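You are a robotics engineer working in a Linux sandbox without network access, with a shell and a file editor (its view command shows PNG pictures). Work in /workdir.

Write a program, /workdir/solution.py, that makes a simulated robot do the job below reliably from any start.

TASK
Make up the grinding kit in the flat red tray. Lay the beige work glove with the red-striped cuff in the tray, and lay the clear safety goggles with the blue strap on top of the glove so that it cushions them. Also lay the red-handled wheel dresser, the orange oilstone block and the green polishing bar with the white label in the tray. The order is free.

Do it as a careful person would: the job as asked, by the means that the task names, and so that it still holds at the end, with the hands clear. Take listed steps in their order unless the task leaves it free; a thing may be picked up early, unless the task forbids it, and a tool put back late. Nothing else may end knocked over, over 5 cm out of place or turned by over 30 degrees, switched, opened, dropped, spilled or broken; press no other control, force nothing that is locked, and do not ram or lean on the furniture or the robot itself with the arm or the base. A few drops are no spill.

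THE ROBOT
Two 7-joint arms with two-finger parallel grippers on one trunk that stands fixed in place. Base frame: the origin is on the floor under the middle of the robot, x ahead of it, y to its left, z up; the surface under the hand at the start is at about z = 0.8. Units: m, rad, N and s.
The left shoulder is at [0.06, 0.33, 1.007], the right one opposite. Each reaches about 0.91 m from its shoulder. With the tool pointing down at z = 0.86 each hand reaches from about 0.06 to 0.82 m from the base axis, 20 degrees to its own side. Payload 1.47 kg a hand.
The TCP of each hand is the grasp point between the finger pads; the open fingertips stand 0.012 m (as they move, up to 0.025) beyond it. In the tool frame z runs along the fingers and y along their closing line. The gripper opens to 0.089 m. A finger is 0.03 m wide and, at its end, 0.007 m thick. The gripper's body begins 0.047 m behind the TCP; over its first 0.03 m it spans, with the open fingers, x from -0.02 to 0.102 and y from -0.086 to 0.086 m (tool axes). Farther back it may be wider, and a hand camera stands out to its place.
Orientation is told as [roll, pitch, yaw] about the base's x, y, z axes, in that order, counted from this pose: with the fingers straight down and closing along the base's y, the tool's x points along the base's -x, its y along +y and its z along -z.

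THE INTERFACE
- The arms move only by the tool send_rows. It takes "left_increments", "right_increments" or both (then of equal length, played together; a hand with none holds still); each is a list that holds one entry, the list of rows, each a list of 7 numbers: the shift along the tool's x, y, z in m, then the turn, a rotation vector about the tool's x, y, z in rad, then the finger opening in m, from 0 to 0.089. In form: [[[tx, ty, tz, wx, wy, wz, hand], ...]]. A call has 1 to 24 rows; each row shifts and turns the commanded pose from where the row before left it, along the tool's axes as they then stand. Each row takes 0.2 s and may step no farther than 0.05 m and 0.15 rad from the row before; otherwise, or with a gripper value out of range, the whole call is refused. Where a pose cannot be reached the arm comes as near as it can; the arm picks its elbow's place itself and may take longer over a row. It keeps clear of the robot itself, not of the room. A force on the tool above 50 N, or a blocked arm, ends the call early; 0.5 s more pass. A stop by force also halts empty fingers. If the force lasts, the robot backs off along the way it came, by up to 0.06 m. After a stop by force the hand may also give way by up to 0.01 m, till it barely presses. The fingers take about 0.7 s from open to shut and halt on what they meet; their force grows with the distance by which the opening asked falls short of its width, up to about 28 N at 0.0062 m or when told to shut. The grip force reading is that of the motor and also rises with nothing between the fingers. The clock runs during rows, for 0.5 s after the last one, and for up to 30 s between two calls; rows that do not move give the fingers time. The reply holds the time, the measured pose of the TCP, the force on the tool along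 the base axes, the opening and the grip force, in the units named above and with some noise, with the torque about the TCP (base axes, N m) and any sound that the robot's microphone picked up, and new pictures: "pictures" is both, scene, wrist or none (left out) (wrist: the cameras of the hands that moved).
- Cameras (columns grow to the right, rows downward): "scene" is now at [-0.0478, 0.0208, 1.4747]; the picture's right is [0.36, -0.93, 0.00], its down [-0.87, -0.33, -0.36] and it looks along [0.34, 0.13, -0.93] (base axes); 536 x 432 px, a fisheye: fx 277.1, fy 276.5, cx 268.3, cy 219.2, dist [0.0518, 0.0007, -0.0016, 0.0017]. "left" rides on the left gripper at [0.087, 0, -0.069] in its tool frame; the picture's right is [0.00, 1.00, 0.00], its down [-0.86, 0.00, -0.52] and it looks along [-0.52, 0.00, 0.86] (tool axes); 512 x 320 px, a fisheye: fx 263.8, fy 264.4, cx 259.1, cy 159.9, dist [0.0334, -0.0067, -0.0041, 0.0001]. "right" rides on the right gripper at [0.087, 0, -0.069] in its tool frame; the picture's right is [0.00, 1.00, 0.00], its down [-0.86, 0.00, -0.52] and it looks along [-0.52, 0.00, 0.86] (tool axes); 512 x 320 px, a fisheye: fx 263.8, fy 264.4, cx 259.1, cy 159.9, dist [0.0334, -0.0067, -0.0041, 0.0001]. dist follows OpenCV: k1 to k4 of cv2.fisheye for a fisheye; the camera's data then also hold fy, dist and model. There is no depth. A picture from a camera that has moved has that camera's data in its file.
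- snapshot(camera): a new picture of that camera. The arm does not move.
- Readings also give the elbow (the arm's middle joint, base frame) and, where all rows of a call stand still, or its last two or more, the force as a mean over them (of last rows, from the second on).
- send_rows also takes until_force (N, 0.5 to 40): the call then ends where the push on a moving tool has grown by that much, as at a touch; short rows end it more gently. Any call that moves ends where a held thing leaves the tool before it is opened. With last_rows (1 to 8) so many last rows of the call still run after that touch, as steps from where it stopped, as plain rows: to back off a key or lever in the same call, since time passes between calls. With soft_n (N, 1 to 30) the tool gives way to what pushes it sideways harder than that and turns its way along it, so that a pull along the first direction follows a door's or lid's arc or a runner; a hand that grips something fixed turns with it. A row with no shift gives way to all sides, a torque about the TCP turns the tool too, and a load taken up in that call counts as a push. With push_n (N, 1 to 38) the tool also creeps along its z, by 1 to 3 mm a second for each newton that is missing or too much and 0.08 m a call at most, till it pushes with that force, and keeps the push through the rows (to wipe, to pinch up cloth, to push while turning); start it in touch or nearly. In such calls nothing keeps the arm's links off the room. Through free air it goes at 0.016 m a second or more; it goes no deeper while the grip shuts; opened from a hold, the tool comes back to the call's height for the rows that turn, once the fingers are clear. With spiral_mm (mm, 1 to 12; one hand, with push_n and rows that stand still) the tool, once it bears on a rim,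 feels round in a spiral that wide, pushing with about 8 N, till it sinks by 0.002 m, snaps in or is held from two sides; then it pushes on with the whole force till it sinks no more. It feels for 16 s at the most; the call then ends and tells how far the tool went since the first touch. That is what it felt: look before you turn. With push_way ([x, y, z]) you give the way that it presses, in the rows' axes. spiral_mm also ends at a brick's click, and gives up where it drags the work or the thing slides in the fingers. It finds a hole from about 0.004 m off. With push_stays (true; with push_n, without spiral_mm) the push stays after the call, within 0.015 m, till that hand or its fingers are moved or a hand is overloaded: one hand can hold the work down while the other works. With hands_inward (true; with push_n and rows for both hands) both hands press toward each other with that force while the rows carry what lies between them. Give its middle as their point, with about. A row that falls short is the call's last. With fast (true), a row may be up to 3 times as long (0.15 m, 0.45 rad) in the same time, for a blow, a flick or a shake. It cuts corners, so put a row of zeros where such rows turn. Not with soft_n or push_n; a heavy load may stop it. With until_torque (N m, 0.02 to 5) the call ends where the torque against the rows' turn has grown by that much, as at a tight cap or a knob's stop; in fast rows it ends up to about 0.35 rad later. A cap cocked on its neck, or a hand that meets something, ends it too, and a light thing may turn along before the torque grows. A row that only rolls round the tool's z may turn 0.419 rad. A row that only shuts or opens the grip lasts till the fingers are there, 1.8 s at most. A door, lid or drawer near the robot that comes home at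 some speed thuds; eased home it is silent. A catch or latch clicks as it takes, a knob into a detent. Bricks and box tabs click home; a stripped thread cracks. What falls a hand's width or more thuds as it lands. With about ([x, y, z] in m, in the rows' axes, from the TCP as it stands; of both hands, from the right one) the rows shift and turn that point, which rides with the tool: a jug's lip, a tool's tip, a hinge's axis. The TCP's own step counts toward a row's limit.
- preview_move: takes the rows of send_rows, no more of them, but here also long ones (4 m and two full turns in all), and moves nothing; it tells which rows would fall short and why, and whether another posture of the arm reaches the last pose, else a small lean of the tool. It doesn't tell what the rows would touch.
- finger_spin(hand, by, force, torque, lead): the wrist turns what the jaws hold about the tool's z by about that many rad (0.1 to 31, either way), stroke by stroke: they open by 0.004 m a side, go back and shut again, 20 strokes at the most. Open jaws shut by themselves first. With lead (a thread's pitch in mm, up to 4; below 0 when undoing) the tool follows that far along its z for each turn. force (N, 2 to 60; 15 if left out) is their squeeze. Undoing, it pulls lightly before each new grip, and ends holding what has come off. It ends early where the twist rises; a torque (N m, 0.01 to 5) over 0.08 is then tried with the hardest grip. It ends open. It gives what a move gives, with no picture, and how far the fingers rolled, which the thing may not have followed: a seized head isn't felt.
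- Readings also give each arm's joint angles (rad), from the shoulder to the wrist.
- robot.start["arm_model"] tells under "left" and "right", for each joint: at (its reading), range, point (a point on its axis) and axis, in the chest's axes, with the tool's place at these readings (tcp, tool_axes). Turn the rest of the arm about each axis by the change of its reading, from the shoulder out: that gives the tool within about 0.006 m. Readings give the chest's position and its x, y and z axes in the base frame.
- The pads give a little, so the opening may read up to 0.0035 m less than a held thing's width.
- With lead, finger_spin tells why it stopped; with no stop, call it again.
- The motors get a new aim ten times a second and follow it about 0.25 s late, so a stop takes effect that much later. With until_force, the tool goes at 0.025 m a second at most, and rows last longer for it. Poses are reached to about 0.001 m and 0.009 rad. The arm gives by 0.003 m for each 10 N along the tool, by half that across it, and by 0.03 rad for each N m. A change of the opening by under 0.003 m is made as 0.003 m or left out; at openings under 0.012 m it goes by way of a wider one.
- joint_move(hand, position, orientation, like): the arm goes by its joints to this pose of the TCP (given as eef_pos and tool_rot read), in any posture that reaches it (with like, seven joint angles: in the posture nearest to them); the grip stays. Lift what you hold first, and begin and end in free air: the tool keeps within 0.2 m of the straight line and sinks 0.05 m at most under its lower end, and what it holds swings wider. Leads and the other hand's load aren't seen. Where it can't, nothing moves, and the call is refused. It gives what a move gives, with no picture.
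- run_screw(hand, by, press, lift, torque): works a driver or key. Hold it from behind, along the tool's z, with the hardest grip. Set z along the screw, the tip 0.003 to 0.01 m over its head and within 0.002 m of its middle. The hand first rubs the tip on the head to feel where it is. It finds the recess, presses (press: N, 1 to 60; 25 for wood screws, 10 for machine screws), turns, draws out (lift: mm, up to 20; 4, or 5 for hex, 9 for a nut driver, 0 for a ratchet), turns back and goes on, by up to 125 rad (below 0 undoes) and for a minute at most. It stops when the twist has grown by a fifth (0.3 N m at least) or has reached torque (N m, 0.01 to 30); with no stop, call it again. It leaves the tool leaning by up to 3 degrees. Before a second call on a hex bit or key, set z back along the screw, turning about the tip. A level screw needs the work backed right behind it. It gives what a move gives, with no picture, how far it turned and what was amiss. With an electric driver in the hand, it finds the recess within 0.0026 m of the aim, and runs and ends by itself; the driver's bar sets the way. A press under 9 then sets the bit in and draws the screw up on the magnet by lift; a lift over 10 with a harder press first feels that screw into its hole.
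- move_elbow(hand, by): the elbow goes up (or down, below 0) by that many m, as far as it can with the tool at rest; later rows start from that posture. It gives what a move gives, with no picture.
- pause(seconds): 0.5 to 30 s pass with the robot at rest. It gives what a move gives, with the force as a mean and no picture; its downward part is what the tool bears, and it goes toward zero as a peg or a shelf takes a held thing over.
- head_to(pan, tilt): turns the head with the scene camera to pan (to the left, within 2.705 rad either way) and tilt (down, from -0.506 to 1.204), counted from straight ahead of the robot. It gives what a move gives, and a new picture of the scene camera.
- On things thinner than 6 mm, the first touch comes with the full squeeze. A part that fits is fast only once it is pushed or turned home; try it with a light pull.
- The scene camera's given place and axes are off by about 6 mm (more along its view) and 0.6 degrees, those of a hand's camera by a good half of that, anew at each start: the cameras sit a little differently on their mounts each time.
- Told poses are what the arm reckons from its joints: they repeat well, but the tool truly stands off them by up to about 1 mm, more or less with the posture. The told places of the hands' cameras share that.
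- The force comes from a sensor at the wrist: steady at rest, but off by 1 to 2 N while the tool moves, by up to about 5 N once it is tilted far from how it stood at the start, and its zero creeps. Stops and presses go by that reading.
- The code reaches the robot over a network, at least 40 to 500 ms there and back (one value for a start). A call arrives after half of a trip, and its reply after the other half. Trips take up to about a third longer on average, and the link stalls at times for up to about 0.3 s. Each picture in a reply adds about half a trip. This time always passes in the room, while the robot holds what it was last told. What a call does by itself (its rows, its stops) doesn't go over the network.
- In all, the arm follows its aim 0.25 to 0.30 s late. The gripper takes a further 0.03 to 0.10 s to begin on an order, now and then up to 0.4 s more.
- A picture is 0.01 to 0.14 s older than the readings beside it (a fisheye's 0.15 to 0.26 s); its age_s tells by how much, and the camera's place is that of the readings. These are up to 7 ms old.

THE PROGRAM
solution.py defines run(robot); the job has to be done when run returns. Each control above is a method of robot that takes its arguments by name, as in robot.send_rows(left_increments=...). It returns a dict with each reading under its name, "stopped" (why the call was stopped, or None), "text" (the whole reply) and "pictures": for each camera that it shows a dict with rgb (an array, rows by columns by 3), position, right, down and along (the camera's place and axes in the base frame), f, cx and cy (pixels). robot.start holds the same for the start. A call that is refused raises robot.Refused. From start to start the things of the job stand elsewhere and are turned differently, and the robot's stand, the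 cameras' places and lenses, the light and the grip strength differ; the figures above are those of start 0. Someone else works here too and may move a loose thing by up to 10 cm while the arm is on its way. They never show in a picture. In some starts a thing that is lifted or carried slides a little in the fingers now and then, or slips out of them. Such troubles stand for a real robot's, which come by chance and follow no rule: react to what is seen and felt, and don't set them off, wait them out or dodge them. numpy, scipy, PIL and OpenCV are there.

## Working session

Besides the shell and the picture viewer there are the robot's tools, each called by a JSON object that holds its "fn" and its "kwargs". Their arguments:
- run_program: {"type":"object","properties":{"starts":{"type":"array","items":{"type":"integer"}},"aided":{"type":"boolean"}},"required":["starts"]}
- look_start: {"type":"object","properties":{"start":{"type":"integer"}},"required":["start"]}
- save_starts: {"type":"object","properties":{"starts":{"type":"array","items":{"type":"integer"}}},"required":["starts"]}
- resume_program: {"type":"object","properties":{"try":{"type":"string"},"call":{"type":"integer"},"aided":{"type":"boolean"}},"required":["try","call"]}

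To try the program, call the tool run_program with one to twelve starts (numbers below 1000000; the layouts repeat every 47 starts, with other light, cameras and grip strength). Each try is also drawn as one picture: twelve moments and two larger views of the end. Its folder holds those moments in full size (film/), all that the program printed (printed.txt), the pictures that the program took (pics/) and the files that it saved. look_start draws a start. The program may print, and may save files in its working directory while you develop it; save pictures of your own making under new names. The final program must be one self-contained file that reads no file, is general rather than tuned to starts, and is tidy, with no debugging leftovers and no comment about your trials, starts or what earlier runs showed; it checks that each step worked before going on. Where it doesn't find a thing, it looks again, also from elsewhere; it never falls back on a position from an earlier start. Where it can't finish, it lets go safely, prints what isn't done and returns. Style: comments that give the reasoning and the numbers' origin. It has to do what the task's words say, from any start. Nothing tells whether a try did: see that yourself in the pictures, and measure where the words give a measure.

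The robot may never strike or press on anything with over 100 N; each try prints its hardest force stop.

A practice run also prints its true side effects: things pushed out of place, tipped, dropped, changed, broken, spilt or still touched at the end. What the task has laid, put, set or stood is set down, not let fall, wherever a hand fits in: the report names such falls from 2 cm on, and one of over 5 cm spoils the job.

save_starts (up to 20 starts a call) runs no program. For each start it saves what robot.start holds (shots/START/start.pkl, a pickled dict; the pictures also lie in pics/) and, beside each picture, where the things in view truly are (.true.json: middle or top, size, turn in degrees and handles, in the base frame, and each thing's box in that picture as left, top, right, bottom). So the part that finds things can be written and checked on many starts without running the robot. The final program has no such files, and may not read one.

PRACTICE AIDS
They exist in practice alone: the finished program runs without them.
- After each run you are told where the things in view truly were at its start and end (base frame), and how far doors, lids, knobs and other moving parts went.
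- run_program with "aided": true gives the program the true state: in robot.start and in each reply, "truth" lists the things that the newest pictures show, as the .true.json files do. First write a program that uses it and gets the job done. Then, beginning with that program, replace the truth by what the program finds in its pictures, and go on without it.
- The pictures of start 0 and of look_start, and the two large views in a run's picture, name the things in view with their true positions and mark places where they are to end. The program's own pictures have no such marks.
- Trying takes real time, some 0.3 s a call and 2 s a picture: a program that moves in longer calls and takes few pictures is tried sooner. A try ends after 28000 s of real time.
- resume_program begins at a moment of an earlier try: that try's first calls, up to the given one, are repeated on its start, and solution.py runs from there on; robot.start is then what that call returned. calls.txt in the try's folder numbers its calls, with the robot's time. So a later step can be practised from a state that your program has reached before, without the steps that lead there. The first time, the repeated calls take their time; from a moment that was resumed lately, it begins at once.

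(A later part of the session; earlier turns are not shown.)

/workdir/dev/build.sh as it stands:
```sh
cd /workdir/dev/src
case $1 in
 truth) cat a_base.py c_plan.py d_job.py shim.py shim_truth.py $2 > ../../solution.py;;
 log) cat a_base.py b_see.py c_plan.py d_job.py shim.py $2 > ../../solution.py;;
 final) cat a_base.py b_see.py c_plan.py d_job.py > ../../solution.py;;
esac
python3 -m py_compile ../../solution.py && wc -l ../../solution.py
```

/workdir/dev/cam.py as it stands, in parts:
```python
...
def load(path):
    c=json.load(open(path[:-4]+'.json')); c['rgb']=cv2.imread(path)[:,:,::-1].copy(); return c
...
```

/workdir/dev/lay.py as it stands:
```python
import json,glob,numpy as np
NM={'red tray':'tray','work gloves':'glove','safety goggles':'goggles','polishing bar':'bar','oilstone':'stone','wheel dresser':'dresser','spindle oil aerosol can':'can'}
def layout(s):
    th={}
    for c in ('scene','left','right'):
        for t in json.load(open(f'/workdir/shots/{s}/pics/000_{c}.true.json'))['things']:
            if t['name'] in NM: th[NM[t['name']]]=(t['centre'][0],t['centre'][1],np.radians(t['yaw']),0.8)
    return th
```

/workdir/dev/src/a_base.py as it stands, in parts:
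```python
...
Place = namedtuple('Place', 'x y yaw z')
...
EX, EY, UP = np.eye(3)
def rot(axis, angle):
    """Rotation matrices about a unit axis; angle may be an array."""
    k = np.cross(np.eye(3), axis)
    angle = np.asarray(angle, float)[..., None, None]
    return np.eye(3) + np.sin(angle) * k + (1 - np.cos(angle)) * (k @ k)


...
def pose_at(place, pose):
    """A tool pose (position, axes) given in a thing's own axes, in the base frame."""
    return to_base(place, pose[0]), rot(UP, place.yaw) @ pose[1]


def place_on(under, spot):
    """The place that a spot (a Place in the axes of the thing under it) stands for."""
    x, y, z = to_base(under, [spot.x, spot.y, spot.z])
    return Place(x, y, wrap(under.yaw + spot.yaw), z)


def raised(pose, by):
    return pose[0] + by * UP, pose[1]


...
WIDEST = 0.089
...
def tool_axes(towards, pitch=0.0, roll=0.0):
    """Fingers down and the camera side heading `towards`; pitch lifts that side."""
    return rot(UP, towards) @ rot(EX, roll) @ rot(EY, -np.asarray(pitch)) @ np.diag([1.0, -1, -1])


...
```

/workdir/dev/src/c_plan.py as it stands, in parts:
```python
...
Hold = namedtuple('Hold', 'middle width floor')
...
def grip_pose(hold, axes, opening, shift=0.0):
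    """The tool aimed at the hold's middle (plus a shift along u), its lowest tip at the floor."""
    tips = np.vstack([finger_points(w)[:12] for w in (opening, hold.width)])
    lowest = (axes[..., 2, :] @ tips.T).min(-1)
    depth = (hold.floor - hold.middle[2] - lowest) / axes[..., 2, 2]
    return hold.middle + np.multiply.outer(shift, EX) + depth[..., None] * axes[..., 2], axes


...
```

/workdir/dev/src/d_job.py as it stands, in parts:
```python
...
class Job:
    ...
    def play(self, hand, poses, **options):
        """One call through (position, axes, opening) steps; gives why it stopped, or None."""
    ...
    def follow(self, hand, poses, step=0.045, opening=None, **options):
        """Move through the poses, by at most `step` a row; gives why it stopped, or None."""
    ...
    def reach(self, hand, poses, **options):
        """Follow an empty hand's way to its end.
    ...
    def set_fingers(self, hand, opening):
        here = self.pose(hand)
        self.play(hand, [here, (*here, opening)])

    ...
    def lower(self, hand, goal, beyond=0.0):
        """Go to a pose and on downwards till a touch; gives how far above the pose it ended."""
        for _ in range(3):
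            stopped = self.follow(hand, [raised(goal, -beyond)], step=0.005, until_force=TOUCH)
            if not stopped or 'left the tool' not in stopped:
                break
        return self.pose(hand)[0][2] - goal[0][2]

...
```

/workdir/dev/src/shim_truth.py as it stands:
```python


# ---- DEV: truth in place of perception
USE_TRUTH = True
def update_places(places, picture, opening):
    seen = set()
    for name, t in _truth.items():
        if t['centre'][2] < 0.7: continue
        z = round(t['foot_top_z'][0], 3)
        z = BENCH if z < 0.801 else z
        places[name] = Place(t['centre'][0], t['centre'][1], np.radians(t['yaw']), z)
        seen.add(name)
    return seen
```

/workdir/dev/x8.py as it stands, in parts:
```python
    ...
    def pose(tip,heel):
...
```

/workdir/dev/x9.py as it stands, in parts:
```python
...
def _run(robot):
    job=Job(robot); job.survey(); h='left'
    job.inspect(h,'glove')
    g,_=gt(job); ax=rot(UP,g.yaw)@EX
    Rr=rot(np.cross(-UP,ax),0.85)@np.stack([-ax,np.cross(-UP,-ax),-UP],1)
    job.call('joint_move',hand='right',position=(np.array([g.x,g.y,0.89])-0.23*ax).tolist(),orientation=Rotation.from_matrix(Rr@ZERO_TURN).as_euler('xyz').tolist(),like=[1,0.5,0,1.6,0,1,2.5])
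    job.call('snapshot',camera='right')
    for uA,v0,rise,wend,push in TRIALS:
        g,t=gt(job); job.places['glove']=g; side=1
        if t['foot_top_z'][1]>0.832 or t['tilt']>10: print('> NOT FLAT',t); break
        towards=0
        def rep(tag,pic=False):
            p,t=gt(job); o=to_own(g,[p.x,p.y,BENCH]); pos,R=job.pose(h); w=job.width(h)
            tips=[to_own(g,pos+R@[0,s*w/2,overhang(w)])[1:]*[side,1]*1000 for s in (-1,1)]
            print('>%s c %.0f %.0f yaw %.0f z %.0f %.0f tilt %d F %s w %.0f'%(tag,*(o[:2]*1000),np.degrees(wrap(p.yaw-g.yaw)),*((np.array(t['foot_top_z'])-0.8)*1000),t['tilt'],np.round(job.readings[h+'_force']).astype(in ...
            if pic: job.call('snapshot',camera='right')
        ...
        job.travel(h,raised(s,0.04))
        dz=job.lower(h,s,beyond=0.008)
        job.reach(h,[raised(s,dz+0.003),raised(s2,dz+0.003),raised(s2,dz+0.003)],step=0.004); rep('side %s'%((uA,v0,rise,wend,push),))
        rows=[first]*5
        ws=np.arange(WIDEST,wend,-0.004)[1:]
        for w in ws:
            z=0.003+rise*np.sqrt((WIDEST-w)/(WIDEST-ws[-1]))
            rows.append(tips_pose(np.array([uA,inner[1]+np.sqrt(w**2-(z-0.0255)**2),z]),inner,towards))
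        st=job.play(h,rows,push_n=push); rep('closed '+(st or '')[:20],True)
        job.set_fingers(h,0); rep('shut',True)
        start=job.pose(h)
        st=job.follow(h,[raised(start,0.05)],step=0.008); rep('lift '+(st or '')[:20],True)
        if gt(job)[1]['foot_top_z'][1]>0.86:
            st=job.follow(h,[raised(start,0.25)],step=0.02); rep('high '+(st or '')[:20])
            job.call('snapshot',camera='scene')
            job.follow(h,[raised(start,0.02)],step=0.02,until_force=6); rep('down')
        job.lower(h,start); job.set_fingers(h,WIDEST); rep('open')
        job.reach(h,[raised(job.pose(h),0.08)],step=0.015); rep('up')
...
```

View /workdir/dev/v/a.png

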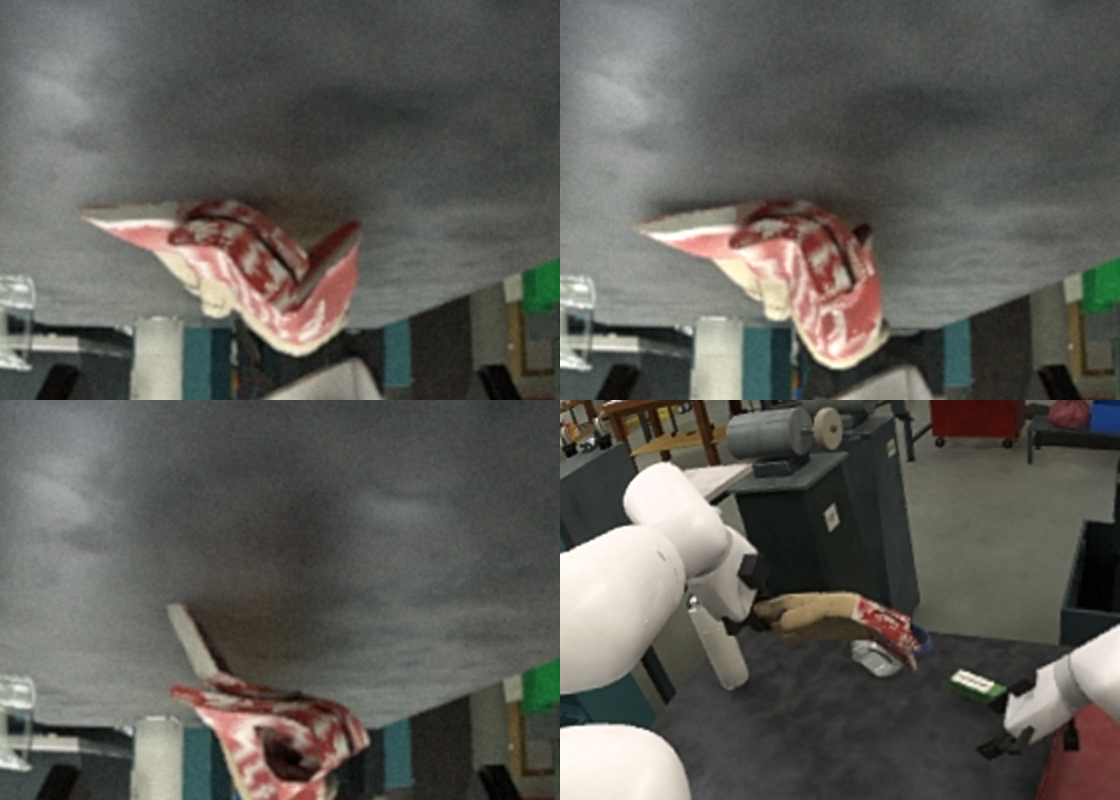

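```bash
cd /workdir; python3 - <<'E'
s=open('dev/x9.py').read()
i=s.index('        job.set_fingers(h,0); rep')
s=s[:i].replace("for uA,v0,rise,wend,push in TRIALS","for uA,v0,rise,wend,push,R,D in TRIALS").replace("(st or '')[:20],True)","(st or '')[:20])").replace("0.23*ax","0.27*ax").replace("rot(np.cross(-UP,ax),0.85)","rot(np.cross(-UP,ax),0.9)")+'''        job.set_fingers(h,0); rep('shut')
        start=job.pose(h); V=rot(UP,g.yaw)@EY
        st=job.follow(h,[raised(start,0.10)],step=0.012); rep('lift '+(st or '')[:20],True)
        end=start[0]+0.03*V
        arc=[(end+0.062*np.sin(a)*UP-R*(1-np.cos(a))*V,start[1]) for a in np.linspace(np.pi/2,0,9)]
        job.follow(h,[raised(arc[0],0.03),arc[0]],step=0.02); rep('arc0',True)
        job.follow(h,arc[1:5],step=0.01); rep('arc4',True)
        job.follow(h,arc[5:-1],step=0.01); dz=job.lower(h,arc[-1]); rep('arc8 %.0f'%(dz*1000),True)
        job.set_fingers(h,0.07); rep('open',True)
        job.reach(h,[raised(job.pose(h),0.08)],step=0.015); rep('up',True)
        # flatten: drag the far strip away
        F=place_on(g,Place(0,0.035,0,0)); job.opening[h]=0
        a=grip_pose(Hold((0,-0.055,0.026),0.0,0.026),tool_axes(towards),0.0)
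        A=pose_at(F,a); job.reach(h,[raised(A,0.07),raised(A,0.03)])
        dz=job.lower(h,A,beyond=0.004); rep('touch %.0f'%(dz*1000))
        A=job.pose(h)
        st=job.play(h,[(*A,0)]*3+[(A[0]-x*V,A[1],0) for x in np.linspace(0,D,9)],push_n=5); rep('drag '+(st or '')[:20],True)
        job.reach(h,[raised(job.pose(h),0.08)],step=0.015); rep('up')
        job.opening[h]=WIDEST
_run0=_run
TRIALS=[(0.105,0.053,0.0,0.050,8,0.06,0.05),(0.105,0.053,0.0,0.050,8,0.075,0.05),(0.105,0.053,0.0,0.050,8,0.06,0.04)]
'''
open('dev/x10.py','w').write(s)
E
bash dev/build.sh truth ../x10.py
cat > dev/sv.py <<'E'
import glob,pickle,cv2,numpy as np,sys
fs=sorted(glob.glob(f'runs/{sys.argv[1]}*/view_*_right.pkl'))[int(sys.argv[2]):int(sys.argv[3])]
ims=[]
for f in fs:
    im=pickle.load(open(f,'rb'))['picture']['rgb'][::-1,::-1,::-1]
    im=cv2.resize(im[60:220,146:366],(330,240),interpolation=cv2.INTER_CUBIC); cv2.putText(im,f[-13:-10],(3,235),0,0.5,(0,255,255)); ims.append(im)
while len(ims)%4: ims.append(ims[0]*0)
cv2.imwrite('dev/v/a.png',np.vstack([np.hstack(ims[i:i+4]) for i in range(0,len(ims),4)]))
E
```

```text
1092 ../../solution.py
```

{"fn": "run_program", "kwargs": {"starts": [10], "aided": true}}

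```text
start 10: the program ran to its end; ended at 138 s after 76 calls; force stops 0; side effects: none; picture: runs/022_start10/film.png
truly, at the start (base frame, m): work gloves middle [0.539, 0.402, 0.813], turned 94.0 degrees; tray top [0.612, -0.069, 0.802], turned 176.0 degrees; safety goggles middle [0.818, 0.453, 0.837], turned -119.0 degrees; wheel dresser middle [0.604, -0.298, 0.812], turned 170.0 degrees; oilstone middle [0.81, -0.323, 0.81], turned 170.0 degrees; polishing bar middle [0.715, 0.236, 0.815], turned -110.0 degrees; red tray middle [0.612, -0.069, 0.812], turned 176.0 degrees
truly, at the end (base frame, m): work gloves middle [0.576, 0.315, 0.813], turned 42.0 degrees; tray top [0.612, -0.069, 0.802], turned 176.0 degrees; safety goggles middle [0.818, 0.453, 0.837], turned -119.0 degrees; wheel dresser middle [0.604, -0.298, 0.812], turned 170.0 degrees; polishing bar middle [0.715, 0.236, 0.815], turned -110.0 degrees; red tray middle [0.612, -0.069, 0.812], turned 176.0 degrees
0 11 yaw -1 z -8 114 tilt 62 F [-2, 0, 3] w 30 [[11, 46], [-15, 60]] 21
>open c -25 20 yaw -24 z 0 26 tilt 0 F [0, 0, -1] w 69 [[32, 42], [-29, 75]] 23
>up c -25 20 yaw -24 z 0 26 tilt 0 F [-1, 0, -1] w 69 [[30, 121], [-30, 154]] 25
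>touch -0 c -25 20 yaw -24 z 0 26 tilt 0 F [0, 0, 1] w 0 [[-20, 26], [-20, 26]] 
>drag  c -24 -16 yaw -25 z 0 26 tilt 0 F [-4, 0, 5] w 0 [[-69, 26], [-69, 26]] 29
>up c -24 -16 yaw -25 z 0 26 tilt 0 F [0, 0, 0] w 0 [[-70, 104], [-70, 104]] 
>side (0.105, 0.053, 0.0, 0.05, 8) c -1 -3 yaw -2 z 0 26 tilt 0 F [0, 0, 0] w 89 [[53, 5], [-33, 28]] 
>closed stopped in row 13 (l c -4 -22 yaw -2 z -12 66 tilt 45 F [-1, 0, 1] w 52 [[11, 3], [-36, 25]] 
>shut c -4 -27 yaw -1 z -4 75 tilt 61 F [2, -1, 8] w 34 [[-2, 10], [-32, 25]] 
>lift  c 2 -6 yaw 1 z 31 167 tilt 64 F [0, 0, -2] w 32 [[0, 105], [-29, 119]] 37
>arc0 c 1 -52 yaw 0 z 0 134 tilt 64 F [0, 0, -2] w 32 [[-48, 73], [-77, 87]] 39
>arc4 c -7 -2 yaw 0 z -3 117 tilt 64 F [0, 0, -1] w 32 [[6, 53], [-23, 67]] 41
>arc8 8 c -8 10 yaw -2 z -2 86 tilt 64 F [0, 0, -2] w 32 [[25, 18], [-3, 32]] 44
>open c -24 18 yaw -12 z -1 35 tilt 0 F [0, 0, -1] w 70 [[46, 15], [-17, 46]] 46
>up c -25 17 yaw -13 z 0 26 tilt 0 F [0, 0, -1] w 70 [[46, 96], [-17, 126]] 48
>touch -0 c -25 17 yaw -13 z 0 26 tilt 0 F [0, 0, 0] w 0 [[-19, 26], [-19, 26]] 
>drag  c -24 -30 yaw -13 z 0 26 tilt 0 F [-2, 1, 4] w 0 [[-68, 26], [-68, 26]] 52
>up c -24 -30 yaw -13 z 0 26 tilt 0 F [0, 0, 0] w 0 [[-69, 103], [-69, 103]] 
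>side (0.105, 0.053, 0.0, 0.05, 8) c -3 -6 yaw -2 z 0 27 tilt 0 F [-1, 0, -1] w 89 [[54, 6], [-32, 28]] 
>closed stopped in row 13 (l c -6 -23 yaw -3 z -3 71 tilt 47 F [0, 0, 0] w 53 [[11, 2], [-37, 26]] 
>shut c -4 -28 yaw -2 z -4 79 tilt 65 F [-4, 0, 11] w 33 [[-1, 10], [-31, 25]] 
>lift  c 6 7 yaw -10 z 25 173 tilt 65 F [0, 0, -2] w 32 [[-1, 104], [-30, 118]] 60
>arc0 c 3 -22 yaw -10 z 0 141 tilt 65 F [-1, 0, -2] w 32 [[-32, 72], [-61, 87]] 62
>arc4 c -10 10 yaw -11 z -1 124 tilt 65 F [-1, 0, -2] w 32 [[12, 55], [-17, 69]] 64
>arc8 2 c -3 12 yaw -10 z -2 83 tilt 64 F [-1, 0, -1] w 31 [[28, 13], [0, 27]] 67
>open c -27 19 yaw -13 z -4 55 tilt 0 F [0, 0, -1] w 70 [[47, 10], [-15, 41]] 69
>up c -27 18 yaw -13 z 0 26 tilt 0 F [-1, 0, -1] w 70 [[47, 89], [-15, 121]] 71
>touch -0 c -27 18 yaw -13 z 0 26 tilt 0 F [0, 0, 0] w 0 [[-21, 26], [-21, 26]] 
>drag  c -26 -17 yaw -14 z 0 26 tilt 0 F [-3, 1, 6] w 0 [[-60, 25], [-60, 25]] 75
>up c -26 -17 yaw -14 z 0 26 tilt 0 F [0, 0, -1] w 0 [[-59, 103], [-59, 103]]
```

```bash
cd /workdir; grep '^>' runs/022*/log.txt | head -7; python3 dev/sv.py 022 1 21
```

```text
>side (0.105, 0.053, 0.0, 0.05, 8) c -1 -2 yaw -2 z 0 26 tilt 0 F [0, 0, 0] w 89 [[52, 6], [-34, 28]] 
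>closed  c -1 -15 yaw -1 z -12 65 tilt 44 F [-3, -1, 8] w 52 [[10, 2], [-37, 25]] 
>shut c -1 -22 yaw -1 z -3 75 tilt 63 F [1, 0, 16] w 30 [[-6, 11], [-33, 25]] 
>lift  c 1 -5 yaw 0 z 32 164 tilt 65 F [0, 0, -2] w 30 [[-2, 101], [-29, 114]] 14
>arc0 c 1 -39 yaw -1 z 3 136 tilt 63 F [0, 0, -2] w 30 [[-36, 73], [-63, 86]] 16
>arc4 c -1 4 yaw 0 z -2 118 tilt 63 F [0, 0, -1] w 30 [[5, 55], [-21, 69]] 18
>arc8 34 c -0 11 yaw -1 z -8 114 tilt 62 F [-2, 0, 3] w 30 [[11, 46], [-15, 60]] 21
```

View /workdir/dev/v/a.png

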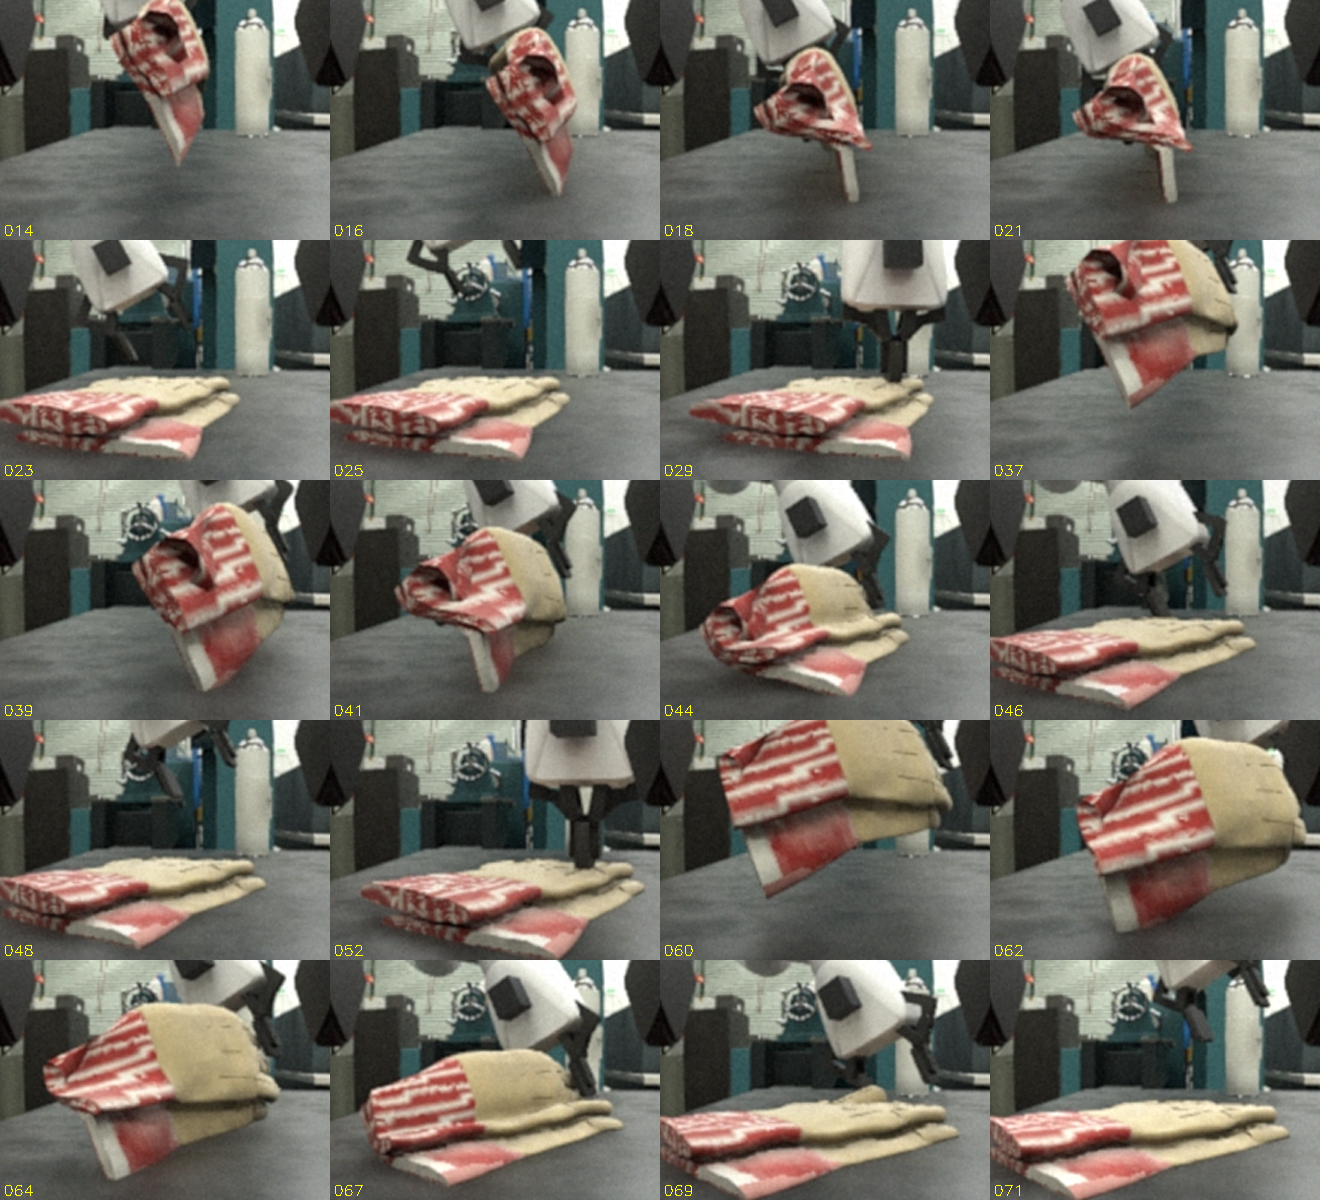

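```bash
cd /workdir; cat dev/mock.py; cat dev/ed.py
```

```text
import sys,time,io,contextlib; sys.path.insert(0,'dev')
from lay import *
G={'MOCK':True}
exec(''.join(open(f'dev/src/{n}.py').read() for n in ('a_base','c_plan','d_job','shim','shim_truth')),G)
globals().update({k:v for k,v in G.items() if not k.startswith('__')})
INV={v:k for k,v in NM.items()}
class Mock:
    class Refused(Exception): pass
    def __init__(s,lay):
        s.P={k:Place(*v) for k,v in lay.items()}; s.t=0; s.held={}
        s.pose={'left':(np.array([.45,.3,1.05]),ZERO_TURN),'right':(np.array([.4,-.1,1.05]),ZERO_TURN)}; s.w={h:.089 for h in HANDS}; s.start=s.rep(); s.worst=0
    def rep(s,pic=None,stopped=None):
        r={'clock':s.t,'stopped':stopped,'text':'','pictures':{pic:{}} if pic else {}}
        for h in HANDS:
            r.update({h+'_eef_pos':s.pose[h][0].round(4).tolist(),h+'_tool_rot':Rotation.from_matrix(s.pose[h][1]@ZERO_TURN).as_euler('xyz').tolist(),h+'_width':s.w[h],h+'_force':[0,0,0],h+'_joint angles':list(map(float,posture(h,s.pose[h])[1:]))})
        if pic: r['truth']=[dict(name=INV[k],centre=[p.x,p.y,p.z],yaw=np.degrees(p.yaw),tilt=0,foot_top_z=[p.z,p.z]) for k,p in s.P.items()]
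        return r
    def snapshot(s,camera): s.t+=.4; return s.rep(camera)
    def head_to(s,**k): s.t+=2; return s.rep('scene')
    def joint_move(s,hand,position,orientation,like):
        s.pose[hand]=np.array(position),Rotation.from_euler('xyz',orientation).as_matrix()@ZERO_TURN; s.t+=3; return s.rep()
    def send_rows(s,until_force=None,push_n=None,**k):
        (key,(rows,)),=[(a,b) for a,b in k.items() if 'incr' in a]; h=key.split('_')[0]; assert 1<=len(rows)<=24; s.t+=.8
        for r in rows:
            r=np.array(r); assert np.linalg.norm(r[:3])<=.05 and np.linalg.norm(r[3:6])<=.15 and 0<=r[6]<=.089,r
            p,R=s.pose[h]; s.pose[h]=p+R@r[:3],R@Rotation.from_rotvec(r[3:6]).as_matrix(); s.t+=max(.2,np.linalg.norm(r[:3])/.025 if until_force else 0)
            _,reach,bend,tw=posture(h,s.pose[h])
            if reach>.648 or abs(tw)>2.9 or bend<-.2 or reach<.17: print('    BAD posture',reach,bend,tw)
            if s.job.name and s.job.name=='glove' and until_force and not s.held and s.job.folding and s.pose[h][0][2]<s.job.folding: return s.rep(stopped='force')
            if r[6]==0 and h not in s.held and len(rows)==1 and s.pose[h][0][2]<.9 and s.w[h]>.03:
                s.held[h]=s.job.name; s.w[h]=HOLD[s.job.name].width
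            elif r[6]>0 and h in s.held:
                n=s.held.pop(h); s.P[n]=place_on(s.P['glove' if n=='goggles' else 'tray'],s.job.last.spot); s.w[h]=r[6]
            elif h not in s.held: s.w[h]=r[6]
        return s.rep()
class J(Job):
    name=None; folding=None
    def approach(self,name):
        self.name=name; self.last=Job.approach(self,name); return self.last
    def fold_strip(self,plan):
        self.folding=self.first_pose('glove',plan)[0][2]; lower=self.lower
        def once(*a,**k):
            r=lower(*a,**k); self.folding=None; return 0
        self.lower=once
        try: return Job.fold_strip(self,plan)
        finally: del self.lower
def go(lay):
    m=Mock(lay); j=J(m); m.job=j; G['_n'][0]=0; j.work()
    for h in HANDS: j.park(h)
    return [n for n in ORDER if not j.in_place(n)],m.t,G['_n'][0]
if __name__=='__main__':
    for s in map(int,sys.argv[2:]):
        lay=layout(s); lay.setdefault('can',(0.65,0.80,0,0.8)); t=time.time()
        b=io.StringIO()
        with contextlib.redirect_stdout(b): r=go(lay)
        L=b.getvalue().split('\n')
        if sys.argv[1]=='v': print('\n'.join(l[:200] for l in L))
        print('==',s,r,'cpu %.0f'%(time.time()-t))
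        if sys.argv[1]!='v':
            for i,l in enumerate(L):
                if 'ROUTE' in l or ('BAD' in l and 'BAD' not in L[i+1]) or 'NONE' in l or l[:1].isalpha(): print(l[:150],'|',L[i+1][:60])
class Ed:
    def __init__(s,n): s.p=f'/workdir/dev/src/{n}.py'; s.s=open(s.p).read()
    def rep(s,a,b):
        assert s.s.count(a)==1,(a,s.s.count(a)); s.s=s.s.replace(a,b); return s
    def cut(s,a,b,new):
        i=s.s.index(a); j=s.s.index(b,i); s.s=s.s[:i]+new+s.s[j:]; return s
    def __enter__(s): return s
    def __exit__(s,t,*a):
        if t is None: open(s.p,'w').write(s.s)
```

```bash
cd /workdir && ls dev dev/src runs && wc -l dev/src/*.py dev/*.py && cat dev/build.sh && cat dev/src/a_base.py
```

```text
dev:
base.py
build.sh
cam.py
e1.py
e2.py
e3.py
e4.py
e5.py
e6.py
e7.py
e8.py
e9.py
ed.py
g1.py
g2.py
last.sh
lay.py
lg.sh
list.py
mock.py
mont.py
pr.sh
src
sv.py
t2.py
t_plan.py
v
x1.py
x10.py
x2.py
x3.py
x4.py
x5.py
x6.py
x7.py
x8.py
x9.py
xs.py
xsec.py

dev/src:
a_base.py
c_plan.py
d_job.py
shim.py
shim_truth.py

runs:
002_start3
003_start9
004_start3
005_start7
006_start7
007_start16
008_start10
009_start3
010_start144
010_start3
010_start50
010_start97
011_start0
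012_start0
013_start10
014_start10
015_start10
016_start10
017_start10
018_start0
019_start10
020_start10
021_start10
022_start10
   311 dev/src/a_base.py
   264 dev/src/c_plan.py
   379 dev/src/d_job.py
    66 dev/src/shim.py
    13 dev/src/shim_truth.py
    71 dev/base.py
    25 dev/cam.py
    22 dev/e1.py
    29 dev/e2.py
    49 dev/e3.py
    43 dev/e4.py
    19 dev/e5.py
    26 dev/e6.py
    45 dev/e7.py
    29 dev/e8.py
    24 dev/e9.py
     9 dev/ed.py
    10 dev/g1.py
    11 dev/g2.py
     8 dev/lay.py
    11 dev/list.py
    61 dev/mock.py
    13 dev/mont.py
     8 dev/sv.py
    12 dev/t2.py
    16 dev/t_plan.py
    44 dev/x1.py
    59 dev/x10.py
    51 dev/x2.py
    34 dev/x3.py
    50 dev/x4.py
    68 dev/x5.py
    28 dev/x6.py
    57 dev/x7.py
    68 dev/x8.py
    49 dev/x9.py
    12 dev/xs.py
    13 dev/xsec.py
  2107 total
cd /workdir/dev/src
case $1 in
 truth) cat a_base.py c_plan.py d_job.py shim.py shim_truth.py $2 > ../../solution.py;;
 log) cat a_base.py b_see.py c_plan.py d_job.py shim.py $2 > ../../solution.py;;
 final) cat a_base.py b_see.py c_plan.py d_job.py > ../../solution.py;;
esac
python3 -m py_compile ../../solution.py && wc -l ../../solution.py
"""Make up the grinding kit in the red tray.

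The head camera finds the things roughly and the hand cameras measure them from
close by, by fitting a small coloured model of each to the pictures.  A planner
shares the tray out and picks grips that the arms reach without touching
anything else.  Each thing is carried low, set down by touch and looked at
again; what is not where it belongs is done anew.

Units are m, rad and N.  Sizes were measured in hand-camera pictures and by touch.
"""
import itertools
from collections import namedtuple

import cv2
import numpy as np
from scipy.spatial.transform import Rotation

# ------------------------------------------------------------------ the things

BENCH = 0.800                       # height of the bench top
TRAY_FLOOR = BENCH + 0.002
TRAY_ROOM = np.array([0.204, 0.144])    # half the tray's inner length and width

# Length (a thing's own u axis), width (v) and height.  The glove's fingers and
# the dresser's head point along +u; the goggles' lens faces -v.
SIZE = {
    'tray': (0.420, 0.300, 0.025),
    'glove': (0.270, 0.156, 0.026),
    'goggles': (0.164, 0.159, 0.076),
    'bar': (0.120, 0.035, 0.030),
    'stone': (0.120, 0.040, 0.020),
    'dresser': (0.150, 0.036, 0.023),
    'can': (0.062, 0.062, 0.240),   # not part of the job, only to be kept clear of
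}
TOOLS = ('bar', 'stone', 'dresser')
# The glove needs the most room to be laid down, and the tall goggles would be
# in the hands' way, so they come last.
ORDER = ('glove',) + TOOLS + ('goggles',)

# Where a thing is: its middle, the heading of its u axis, the height of its foot.
Place = namedtuple('Place', 'x y yaw z')


class Setback(Exception):
    """A step did not work out; the thing has to be looked for and tried again."""


# -------------------------------------------------------------------- geometry

EX, EY, UP = np.eye(3)


def rot(axis, angle):
    """Rotation matrices about a unit axis; angle may be an array."""
    k = np.cross(np.eye(3), axis)
    angle = np.asarray(angle, float)[..., None, None]
    return np.eye(3) + np.sin(angle) * k + (1 - np.cos(angle)) * (k @ k)


def unit(v):
    return v / (np.linalg.norm(v, axis=-1, keepdims=True) + 1e-12)


def wrap(angle):
    return (angle + np.pi) % (2 * np.pi) - np.pi


def heading(v):
    return np.arctan2(v[..., 1], v[..., 0])


def to_base(place, points):
    """Points given in a thing's own axes, in the base frame."""
    return np.asarray(points) @ rot(UP, place.yaw).T + [place.x, place.y, place.z]


def to_own(place, points):
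    return (np.asarray(points) - [place.x, place.y, place.z]) @ rot(UP, place.yaw)


def pose_at(place, pose):
    """A tool pose (position, axes) given in a thing's own axes, in the base frame."""
    return to_base(place, pose[0]), rot(UP, place.yaw) @ pose[1]


def place_on(under, spot):
    """The place that a spot (a Place in the axes of the thing under it) stands for."""
    x, y, z = to_base(under, [spot.x, spot.y, spot.z])
    return Place(x, y, wrap(under.yaw + spot.yaw), z)


def raised(pose, by):
    return pose[0] + by * UP, pose[1]


def apart(a, b):
    """About how far the parts of a hand-sized thing move from place a to place b."""
    return np.hypot(a.x - b.x, a.y - b.y) + 0.06 * abs(wrap(a.yaw - b.yaw))


def outline(name, step=0.015):
    """Points round a thing's foot, in its own axes."""
    a, b = np.array(SIZE[name][:2]) / 2
    us, vs = (np.linspace(-h, h, int(2 * h / step) + 2) for h in (a, b))
    return np.array([(u, s * b, 0) for u in us for s in (-1, 1)]
                    + [(s * a, v, 0) for v in vs[1:-1] for s in (-1, 1)])


def blocks(places, leave_out=()):
    """The things as upright blocks: rows of x, y, yaw, half length, half width, top."""
    rows = []
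    for name, place in places.items():
        if name in leave_out:
            continue
        length, width, height = SIZE[name]
        if name == 'tray':          # four walls, 6 mm thick
            parts = [(s * 0.207, 0, 0.003, width / 2, height) for s in (-1, 1)]
            parts += [(0, s * 0.147, length / 2, 0.003, height) for s in (-1, 1)]
        elif name == 'goggles':     # the tall frame, and the lower strap behind it
            parts = [(0, -0.038, length / 2, 0.042, height), (0, 0.04, 0.078, 0.04, 0.05)]
        elif name == 'can':         # widened: it is seen less exactly, and topples easily
            parts = [(0, 0, length / 2 + 0.005, width / 2 + 0.005, height + 0.01)]
        else:
            parts = [(0, 0, length / 2, width / 2, height)]
        for u, v, half_u, half_v, top in parts:
            x, y, z = to_base(place, [u, v, top])
            rows.append((x, y, place.yaw, half_u, half_v, z))
    return rows


def clearance(points, obstacles):
    """Least distance from each set of points (..., n, 3) to the blocks; below 0 inside."""
    least = np.full(points.shape[:-2], 1.0)
    for x, y, yaw, half_u, half_v, top in obstacles:
        dx, dy, c, s = points[..., 0] - x, points[..., 1] - y, np.cos(yaw), np.sin(yaw)
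        beyond = np.stack([abs(dx * c + dy * s) - half_u, abs(dy * c - dx * s) - half_v,
                           points[..., 2] - top])
        distance = np.sqrt((np.maximum(beyond, 0) ** 2).sum(0)) + np.minimum(beyond.max(0), 0)
        least = np.minimum(least, distance.min(-1))
    return least


# ---------------------------------------------------------------- arm and hand

HANDS = ('left', 'right')
SHOULDER = {'left': np.array([0.06, 0.33, 1.007]), 'right': np.array([0.06, -0.33, 1.007])}
# From robot.start['arm_model']: the two long links, the kink between the forearm's
# line and its joint axis, and the TCP's place along and off the last joint's axis.
UPPER_ARM, FOREARM, FOREARM_KINK, HAND_LENGTH, WRIST_OFFSET = 0.298, 0.351, 0.222, 0.247, 0.076
WIDEST = 0.089
CAMERA = np.array([0.087, 0.0, -0.069])     # the hand camera, in tool axes
ZERO_TURN = np.diag([-1.0, 1.0, -1.0])      # the tool's axes at roll = pitch = yaw = 0
NEVER = 1e6                                 # the cost of what cannot be done


def tool_axes(towards, pitch=0.0, roll=0.0):
    """Fingers down and the camera side heading `towards`; pitch lifts that side."""
    return rot(UP, towards) @ rot(EX, roll) @ rot(EY, -np.asarray(pitch)) @ np.diag([1.0, -1, -1])


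def overhang(opening):
    """How far the fingertips stand beyond the TCP: they swing on links 55 mm long."""
    return np.sqrt(0.055 ** 2 - (opening / 2 - 0.009) ** 2) - 0.0293


def finger_points(opening):
    """Points on the two fingers, in tool axes; the first twelve are the tips."""
    profile = [(0, 0), (0.007, 0), (0.011, 0.008), (0.012, 0.022), (0.012, 0.035),
               (0.024, 0.048), (0.040, 0.060)]      # outwards from the pad, back from the tip
    return np.array([(x, side * (opening / 2 + out), overhang(opening) - back)
                     for out, back in profile for side in (-1, 1) for x in (-0.015, 0, 0.015)])


def hand_points(opening):
    """Points on the whole hand.  The body is as told, and narrows with the opening."""
    half = max(0.05, opening / 2 + 0.042)
    ys = np.linspace(-half, half, 5)
    body = [(x, y, -0.047) for x in np.linspace(-0.02, 0.102, 5) for y in ys]
    body += [(x, y, z) for z in (-0.08, -0.13) for x in (-0.04, 0.035, 0.11) for y in ys]
    body += [(0.05 * np.cos(a), 0.05 * np.sin(a), z)
             for z in (-0.18, -0.23) for a in np.arange(8) * np.pi / 4]
    return np.vstack([finger_points(opening), body])


def carried(points, pose):
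    """Points in tool axes, in the base frame for each of many poses."""
    return points @ np.swapaxes(pose[1], -1, -2) + pose[0][..., None, :]


def posture(hand, pose):
    """The elbow-up arm for tool poses: its wrist, its reach, the wrist's bend and twist.

    The wrist joint sits off the tool's axis, on the forearm's side, so wrist and
    forearm are found in turns.  The twist is 0 with the camera facing outwards.
    """
    position, axes = pose
    along = axes[..., 2]
    forearm = unit((position - SHOULDER[hand]) * [1, 1, 0])
    bend = np.ones(position.shape[:-1])
    for _ in range(4):
        # The arm passes a straight wrist without flipping it, by moving its elbow.
        side = forearm + 1.5 * np.maximum(0.5 - bend, 0)[..., None] * UP
        outwards = unit(side - (side * along).sum(-1, keepdims=True) * along)
        wrist = position - HAND_LENGTH * along - WRIST_OFFSET * outwards
        line = wrist - SHOULDER[hand]
        reach = np.linalg.norm(line, axis=-1)
        cosine = (FOREARM ** 2 + reach ** 2 - UPPER_ARM ** 2) / (2 * FOREARM * reach)
        slope = np.arcsin(line[..., 2] / reach) - np.arccos(np.clip(cosine, -1, 1)) - FOREARM_KINK
        forearm = (np.cos(slope)[..., None] * unit(line * [1, 1, 0])
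                   + np.sin(slope)[..., None] * UP)
        bend = np.arctan2((forearm * outwards).sum(-1), (forearm * along).sum(-1))
    twist = np.arctan2((outwards * axes[..., 1]).sum(-1), (outwards * axes[..., 0]).sum(-1))
    return wrist, reach, bend, twist


def penalty(value, easy, limit):
    """0 on the easy side, growing to 2 at the limit, and beyond that NEVER and more."""
    share = np.maximum((value - easy) / (limit - easy), 0)
    return np.where(share > 1, NEVER * share, 2 * share ** 2)


def strain(hand, pose):
    """What tool poses cost the arm.

    It is stretched out at 0.649 m; a straight wrist is a singularity; the last
    joint ends at 3.05 rad.  Near each of these the elbow would swing about.
    """
    _, reach, bend, twist = posture(hand, pose)
    across = -np.sign(SHOULDER[hand][1]) * pose[0][..., 1]      # towards the other arm
    return (penalty(reach, 0.60, 0.642) + penalty(reach, 0.26, 0.17)
            + 4 * penalty(bend, 0.6, -0.25) + penalty(abs(twist), 2.1, 2.75)
            + 2 * penalty(across, 0.1, 0.42))


def crowding(gap):
    """What a gap costs: the things' places are known to about 3 mm."""
    return 2 * penalty(gap, 0.022, 0.003)


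def effort(hand, pose, opening, obstacles):
    """Strain, plus the cost of coming near the obstacles with hand or wrist."""
    pose = np.broadcast_arrays(pose[0], pose[1][..., 0])[0], pose[1]
    points = carried(hand_points(opening), pose)
    wrist = posture(hand, pose)[0][..., None, :]
    gap = np.minimum(clearance(points, obstacles), clearance(wrist, obstacles) - 0.07)
    too_low = points[..., 18:, 2].min(-1) < BENCH + 0.006      # all but the fingers' ends
    return strain(hand, pose) + crowding(gap) + NEVER * too_low


def between(a, b, shares, turn=None):
    """Poses at shares (0 to 1) of the way from a to b, turning by `turn` about the upright."""
    if turn is None:
        turn = wrap(heading(b[1][:, 0]) - heading(a[1][:, 0]))
    rest = Rotation.from_matrix(a[1].T @ rot(UP, -turn) @ b[1]).as_rotvec()
    axes = rot(UP, turn * shares) @ a[1] @ rot(unit(rest), np.linalg.norm(rest) * shares)
    return a[0] + shares[:, None] * (b[0] - a[0]), axes


def route(hand, start, goal, opening, obstacles, load=None):
    """The cheapest of a family of ways from start to goal: a list of poses, and its cost.

    The ways rise by more or less, bow towards the shoulder (a far hand cannot turn
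    freely) or away from it, and do their turning early or late.
    load: points on what the hand holds, measured from the TCP at the start.
    """
    swing = wrap(heading(goal[0] - SHOULDER[hand]) - heading(start[0] - SHOULDER[hand]))
    # Of the two ways round, take the one that does not pass the last joint's end.
    turn = swing + posture(hand, goal)[3] - posture(hand, start)[3]
    turn += wrap(heading(goal[1][:, 0]) - heading(start[1][:, 0]) - turn)
    shares = np.linspace(0, 1, 25)
    timings = (shares, np.clip(1.6 * shares - 0.6, 0, 1), np.clip(1.6 * shares, 0, 1))
    inwards = unit((SHOULDER[hand] - (start[0] + goal[0]) / 2) * [1, 1, 0])
    best, best_cost = None, np.inf
    for rise, bow, timing in itertools.product((0, 0.02, 0.045, 0.09, 0.16),
                                               (0, 0.05, -0.07, 0.1, 0.17), timings):
        cost = (20 if load is None else 100) * rise + 10 * abs(bow) + 0.2 * (timing is not shares)
        if cost >= best_cost:
            continue
        positions = between(start, goal, shares)[0] + np.outer(bow * np.sin(np.pi * shares), inwards)
        positions[:, 2] = np.maximum(positions[:, 2], min(start[0][2], goal[0][2]) + rise)
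        way = positions, between(start, goal, timing, turn)[1]
        costs = effort(hand, way, opening, obstacles)
        if load is not None:
            gap = clearance(carried(load, (positions, rot(UP, turn * timing))), obstacles)
            costs += penalty(gap, 0.012, 0.003)
        cost += costs.max() + costs.mean()
        if cost < best_cost:
            best, best_cost = way, cost
    # One pose for every 30 mm, or for every 0.12 rad, describes the way well enough.
    count = max(np.linalg.norm(np.diff(best[0], axis=0), axis=1).sum() / 0.03, abs(turn) / 0.12, 1)
    keep = np.unique(np.linspace(0, 24, int(np.ceil(count)) + 1).round().astype(int))
    return list(zip(best[0][keep], best[1][keep])) + [goal], best_cost


def lookout(hand, target, axes, distance, obstacles):
    """A pose near the given axes from which the hand camera sees the target.

    The target lies 27 degrees off the tool's axis: near the picture's middle and
    clear of the fingers.  Leaning the hand outwards brings far targets in reach.
    """
    sight = CAMERA + distance * np.array([-0.454, 0, 0.891])
    sideways = np.cross(unit((target - SHOULDER[hand]) * [1, 1, 0]), UP)
    leans, turns = np.array(list(itertools.product(np.arange(-0.4, 0.95, 0.1),
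                                                   np.arange(-3, 3.1, 0.5)))).T
    options = rot(sideways, leans) @ rot(UP, turns) @ axes
    poses = target - options @ sight, options
    steepness = np.arccos(-(options @ unit(sight - CAMERA))[:, 2])
    costs = (effort(hand, poses, WIDEST, obstacles) + 2 * abs(leans) + abs(turns)
             + penalty(steepness, 0.5, 1.1) + penalty(poses[0][:, 2], BENCH + 0.1, BENCH + 0.06))
    best = costs.argmin()
    return poses[0][best], poses[1][best]
```

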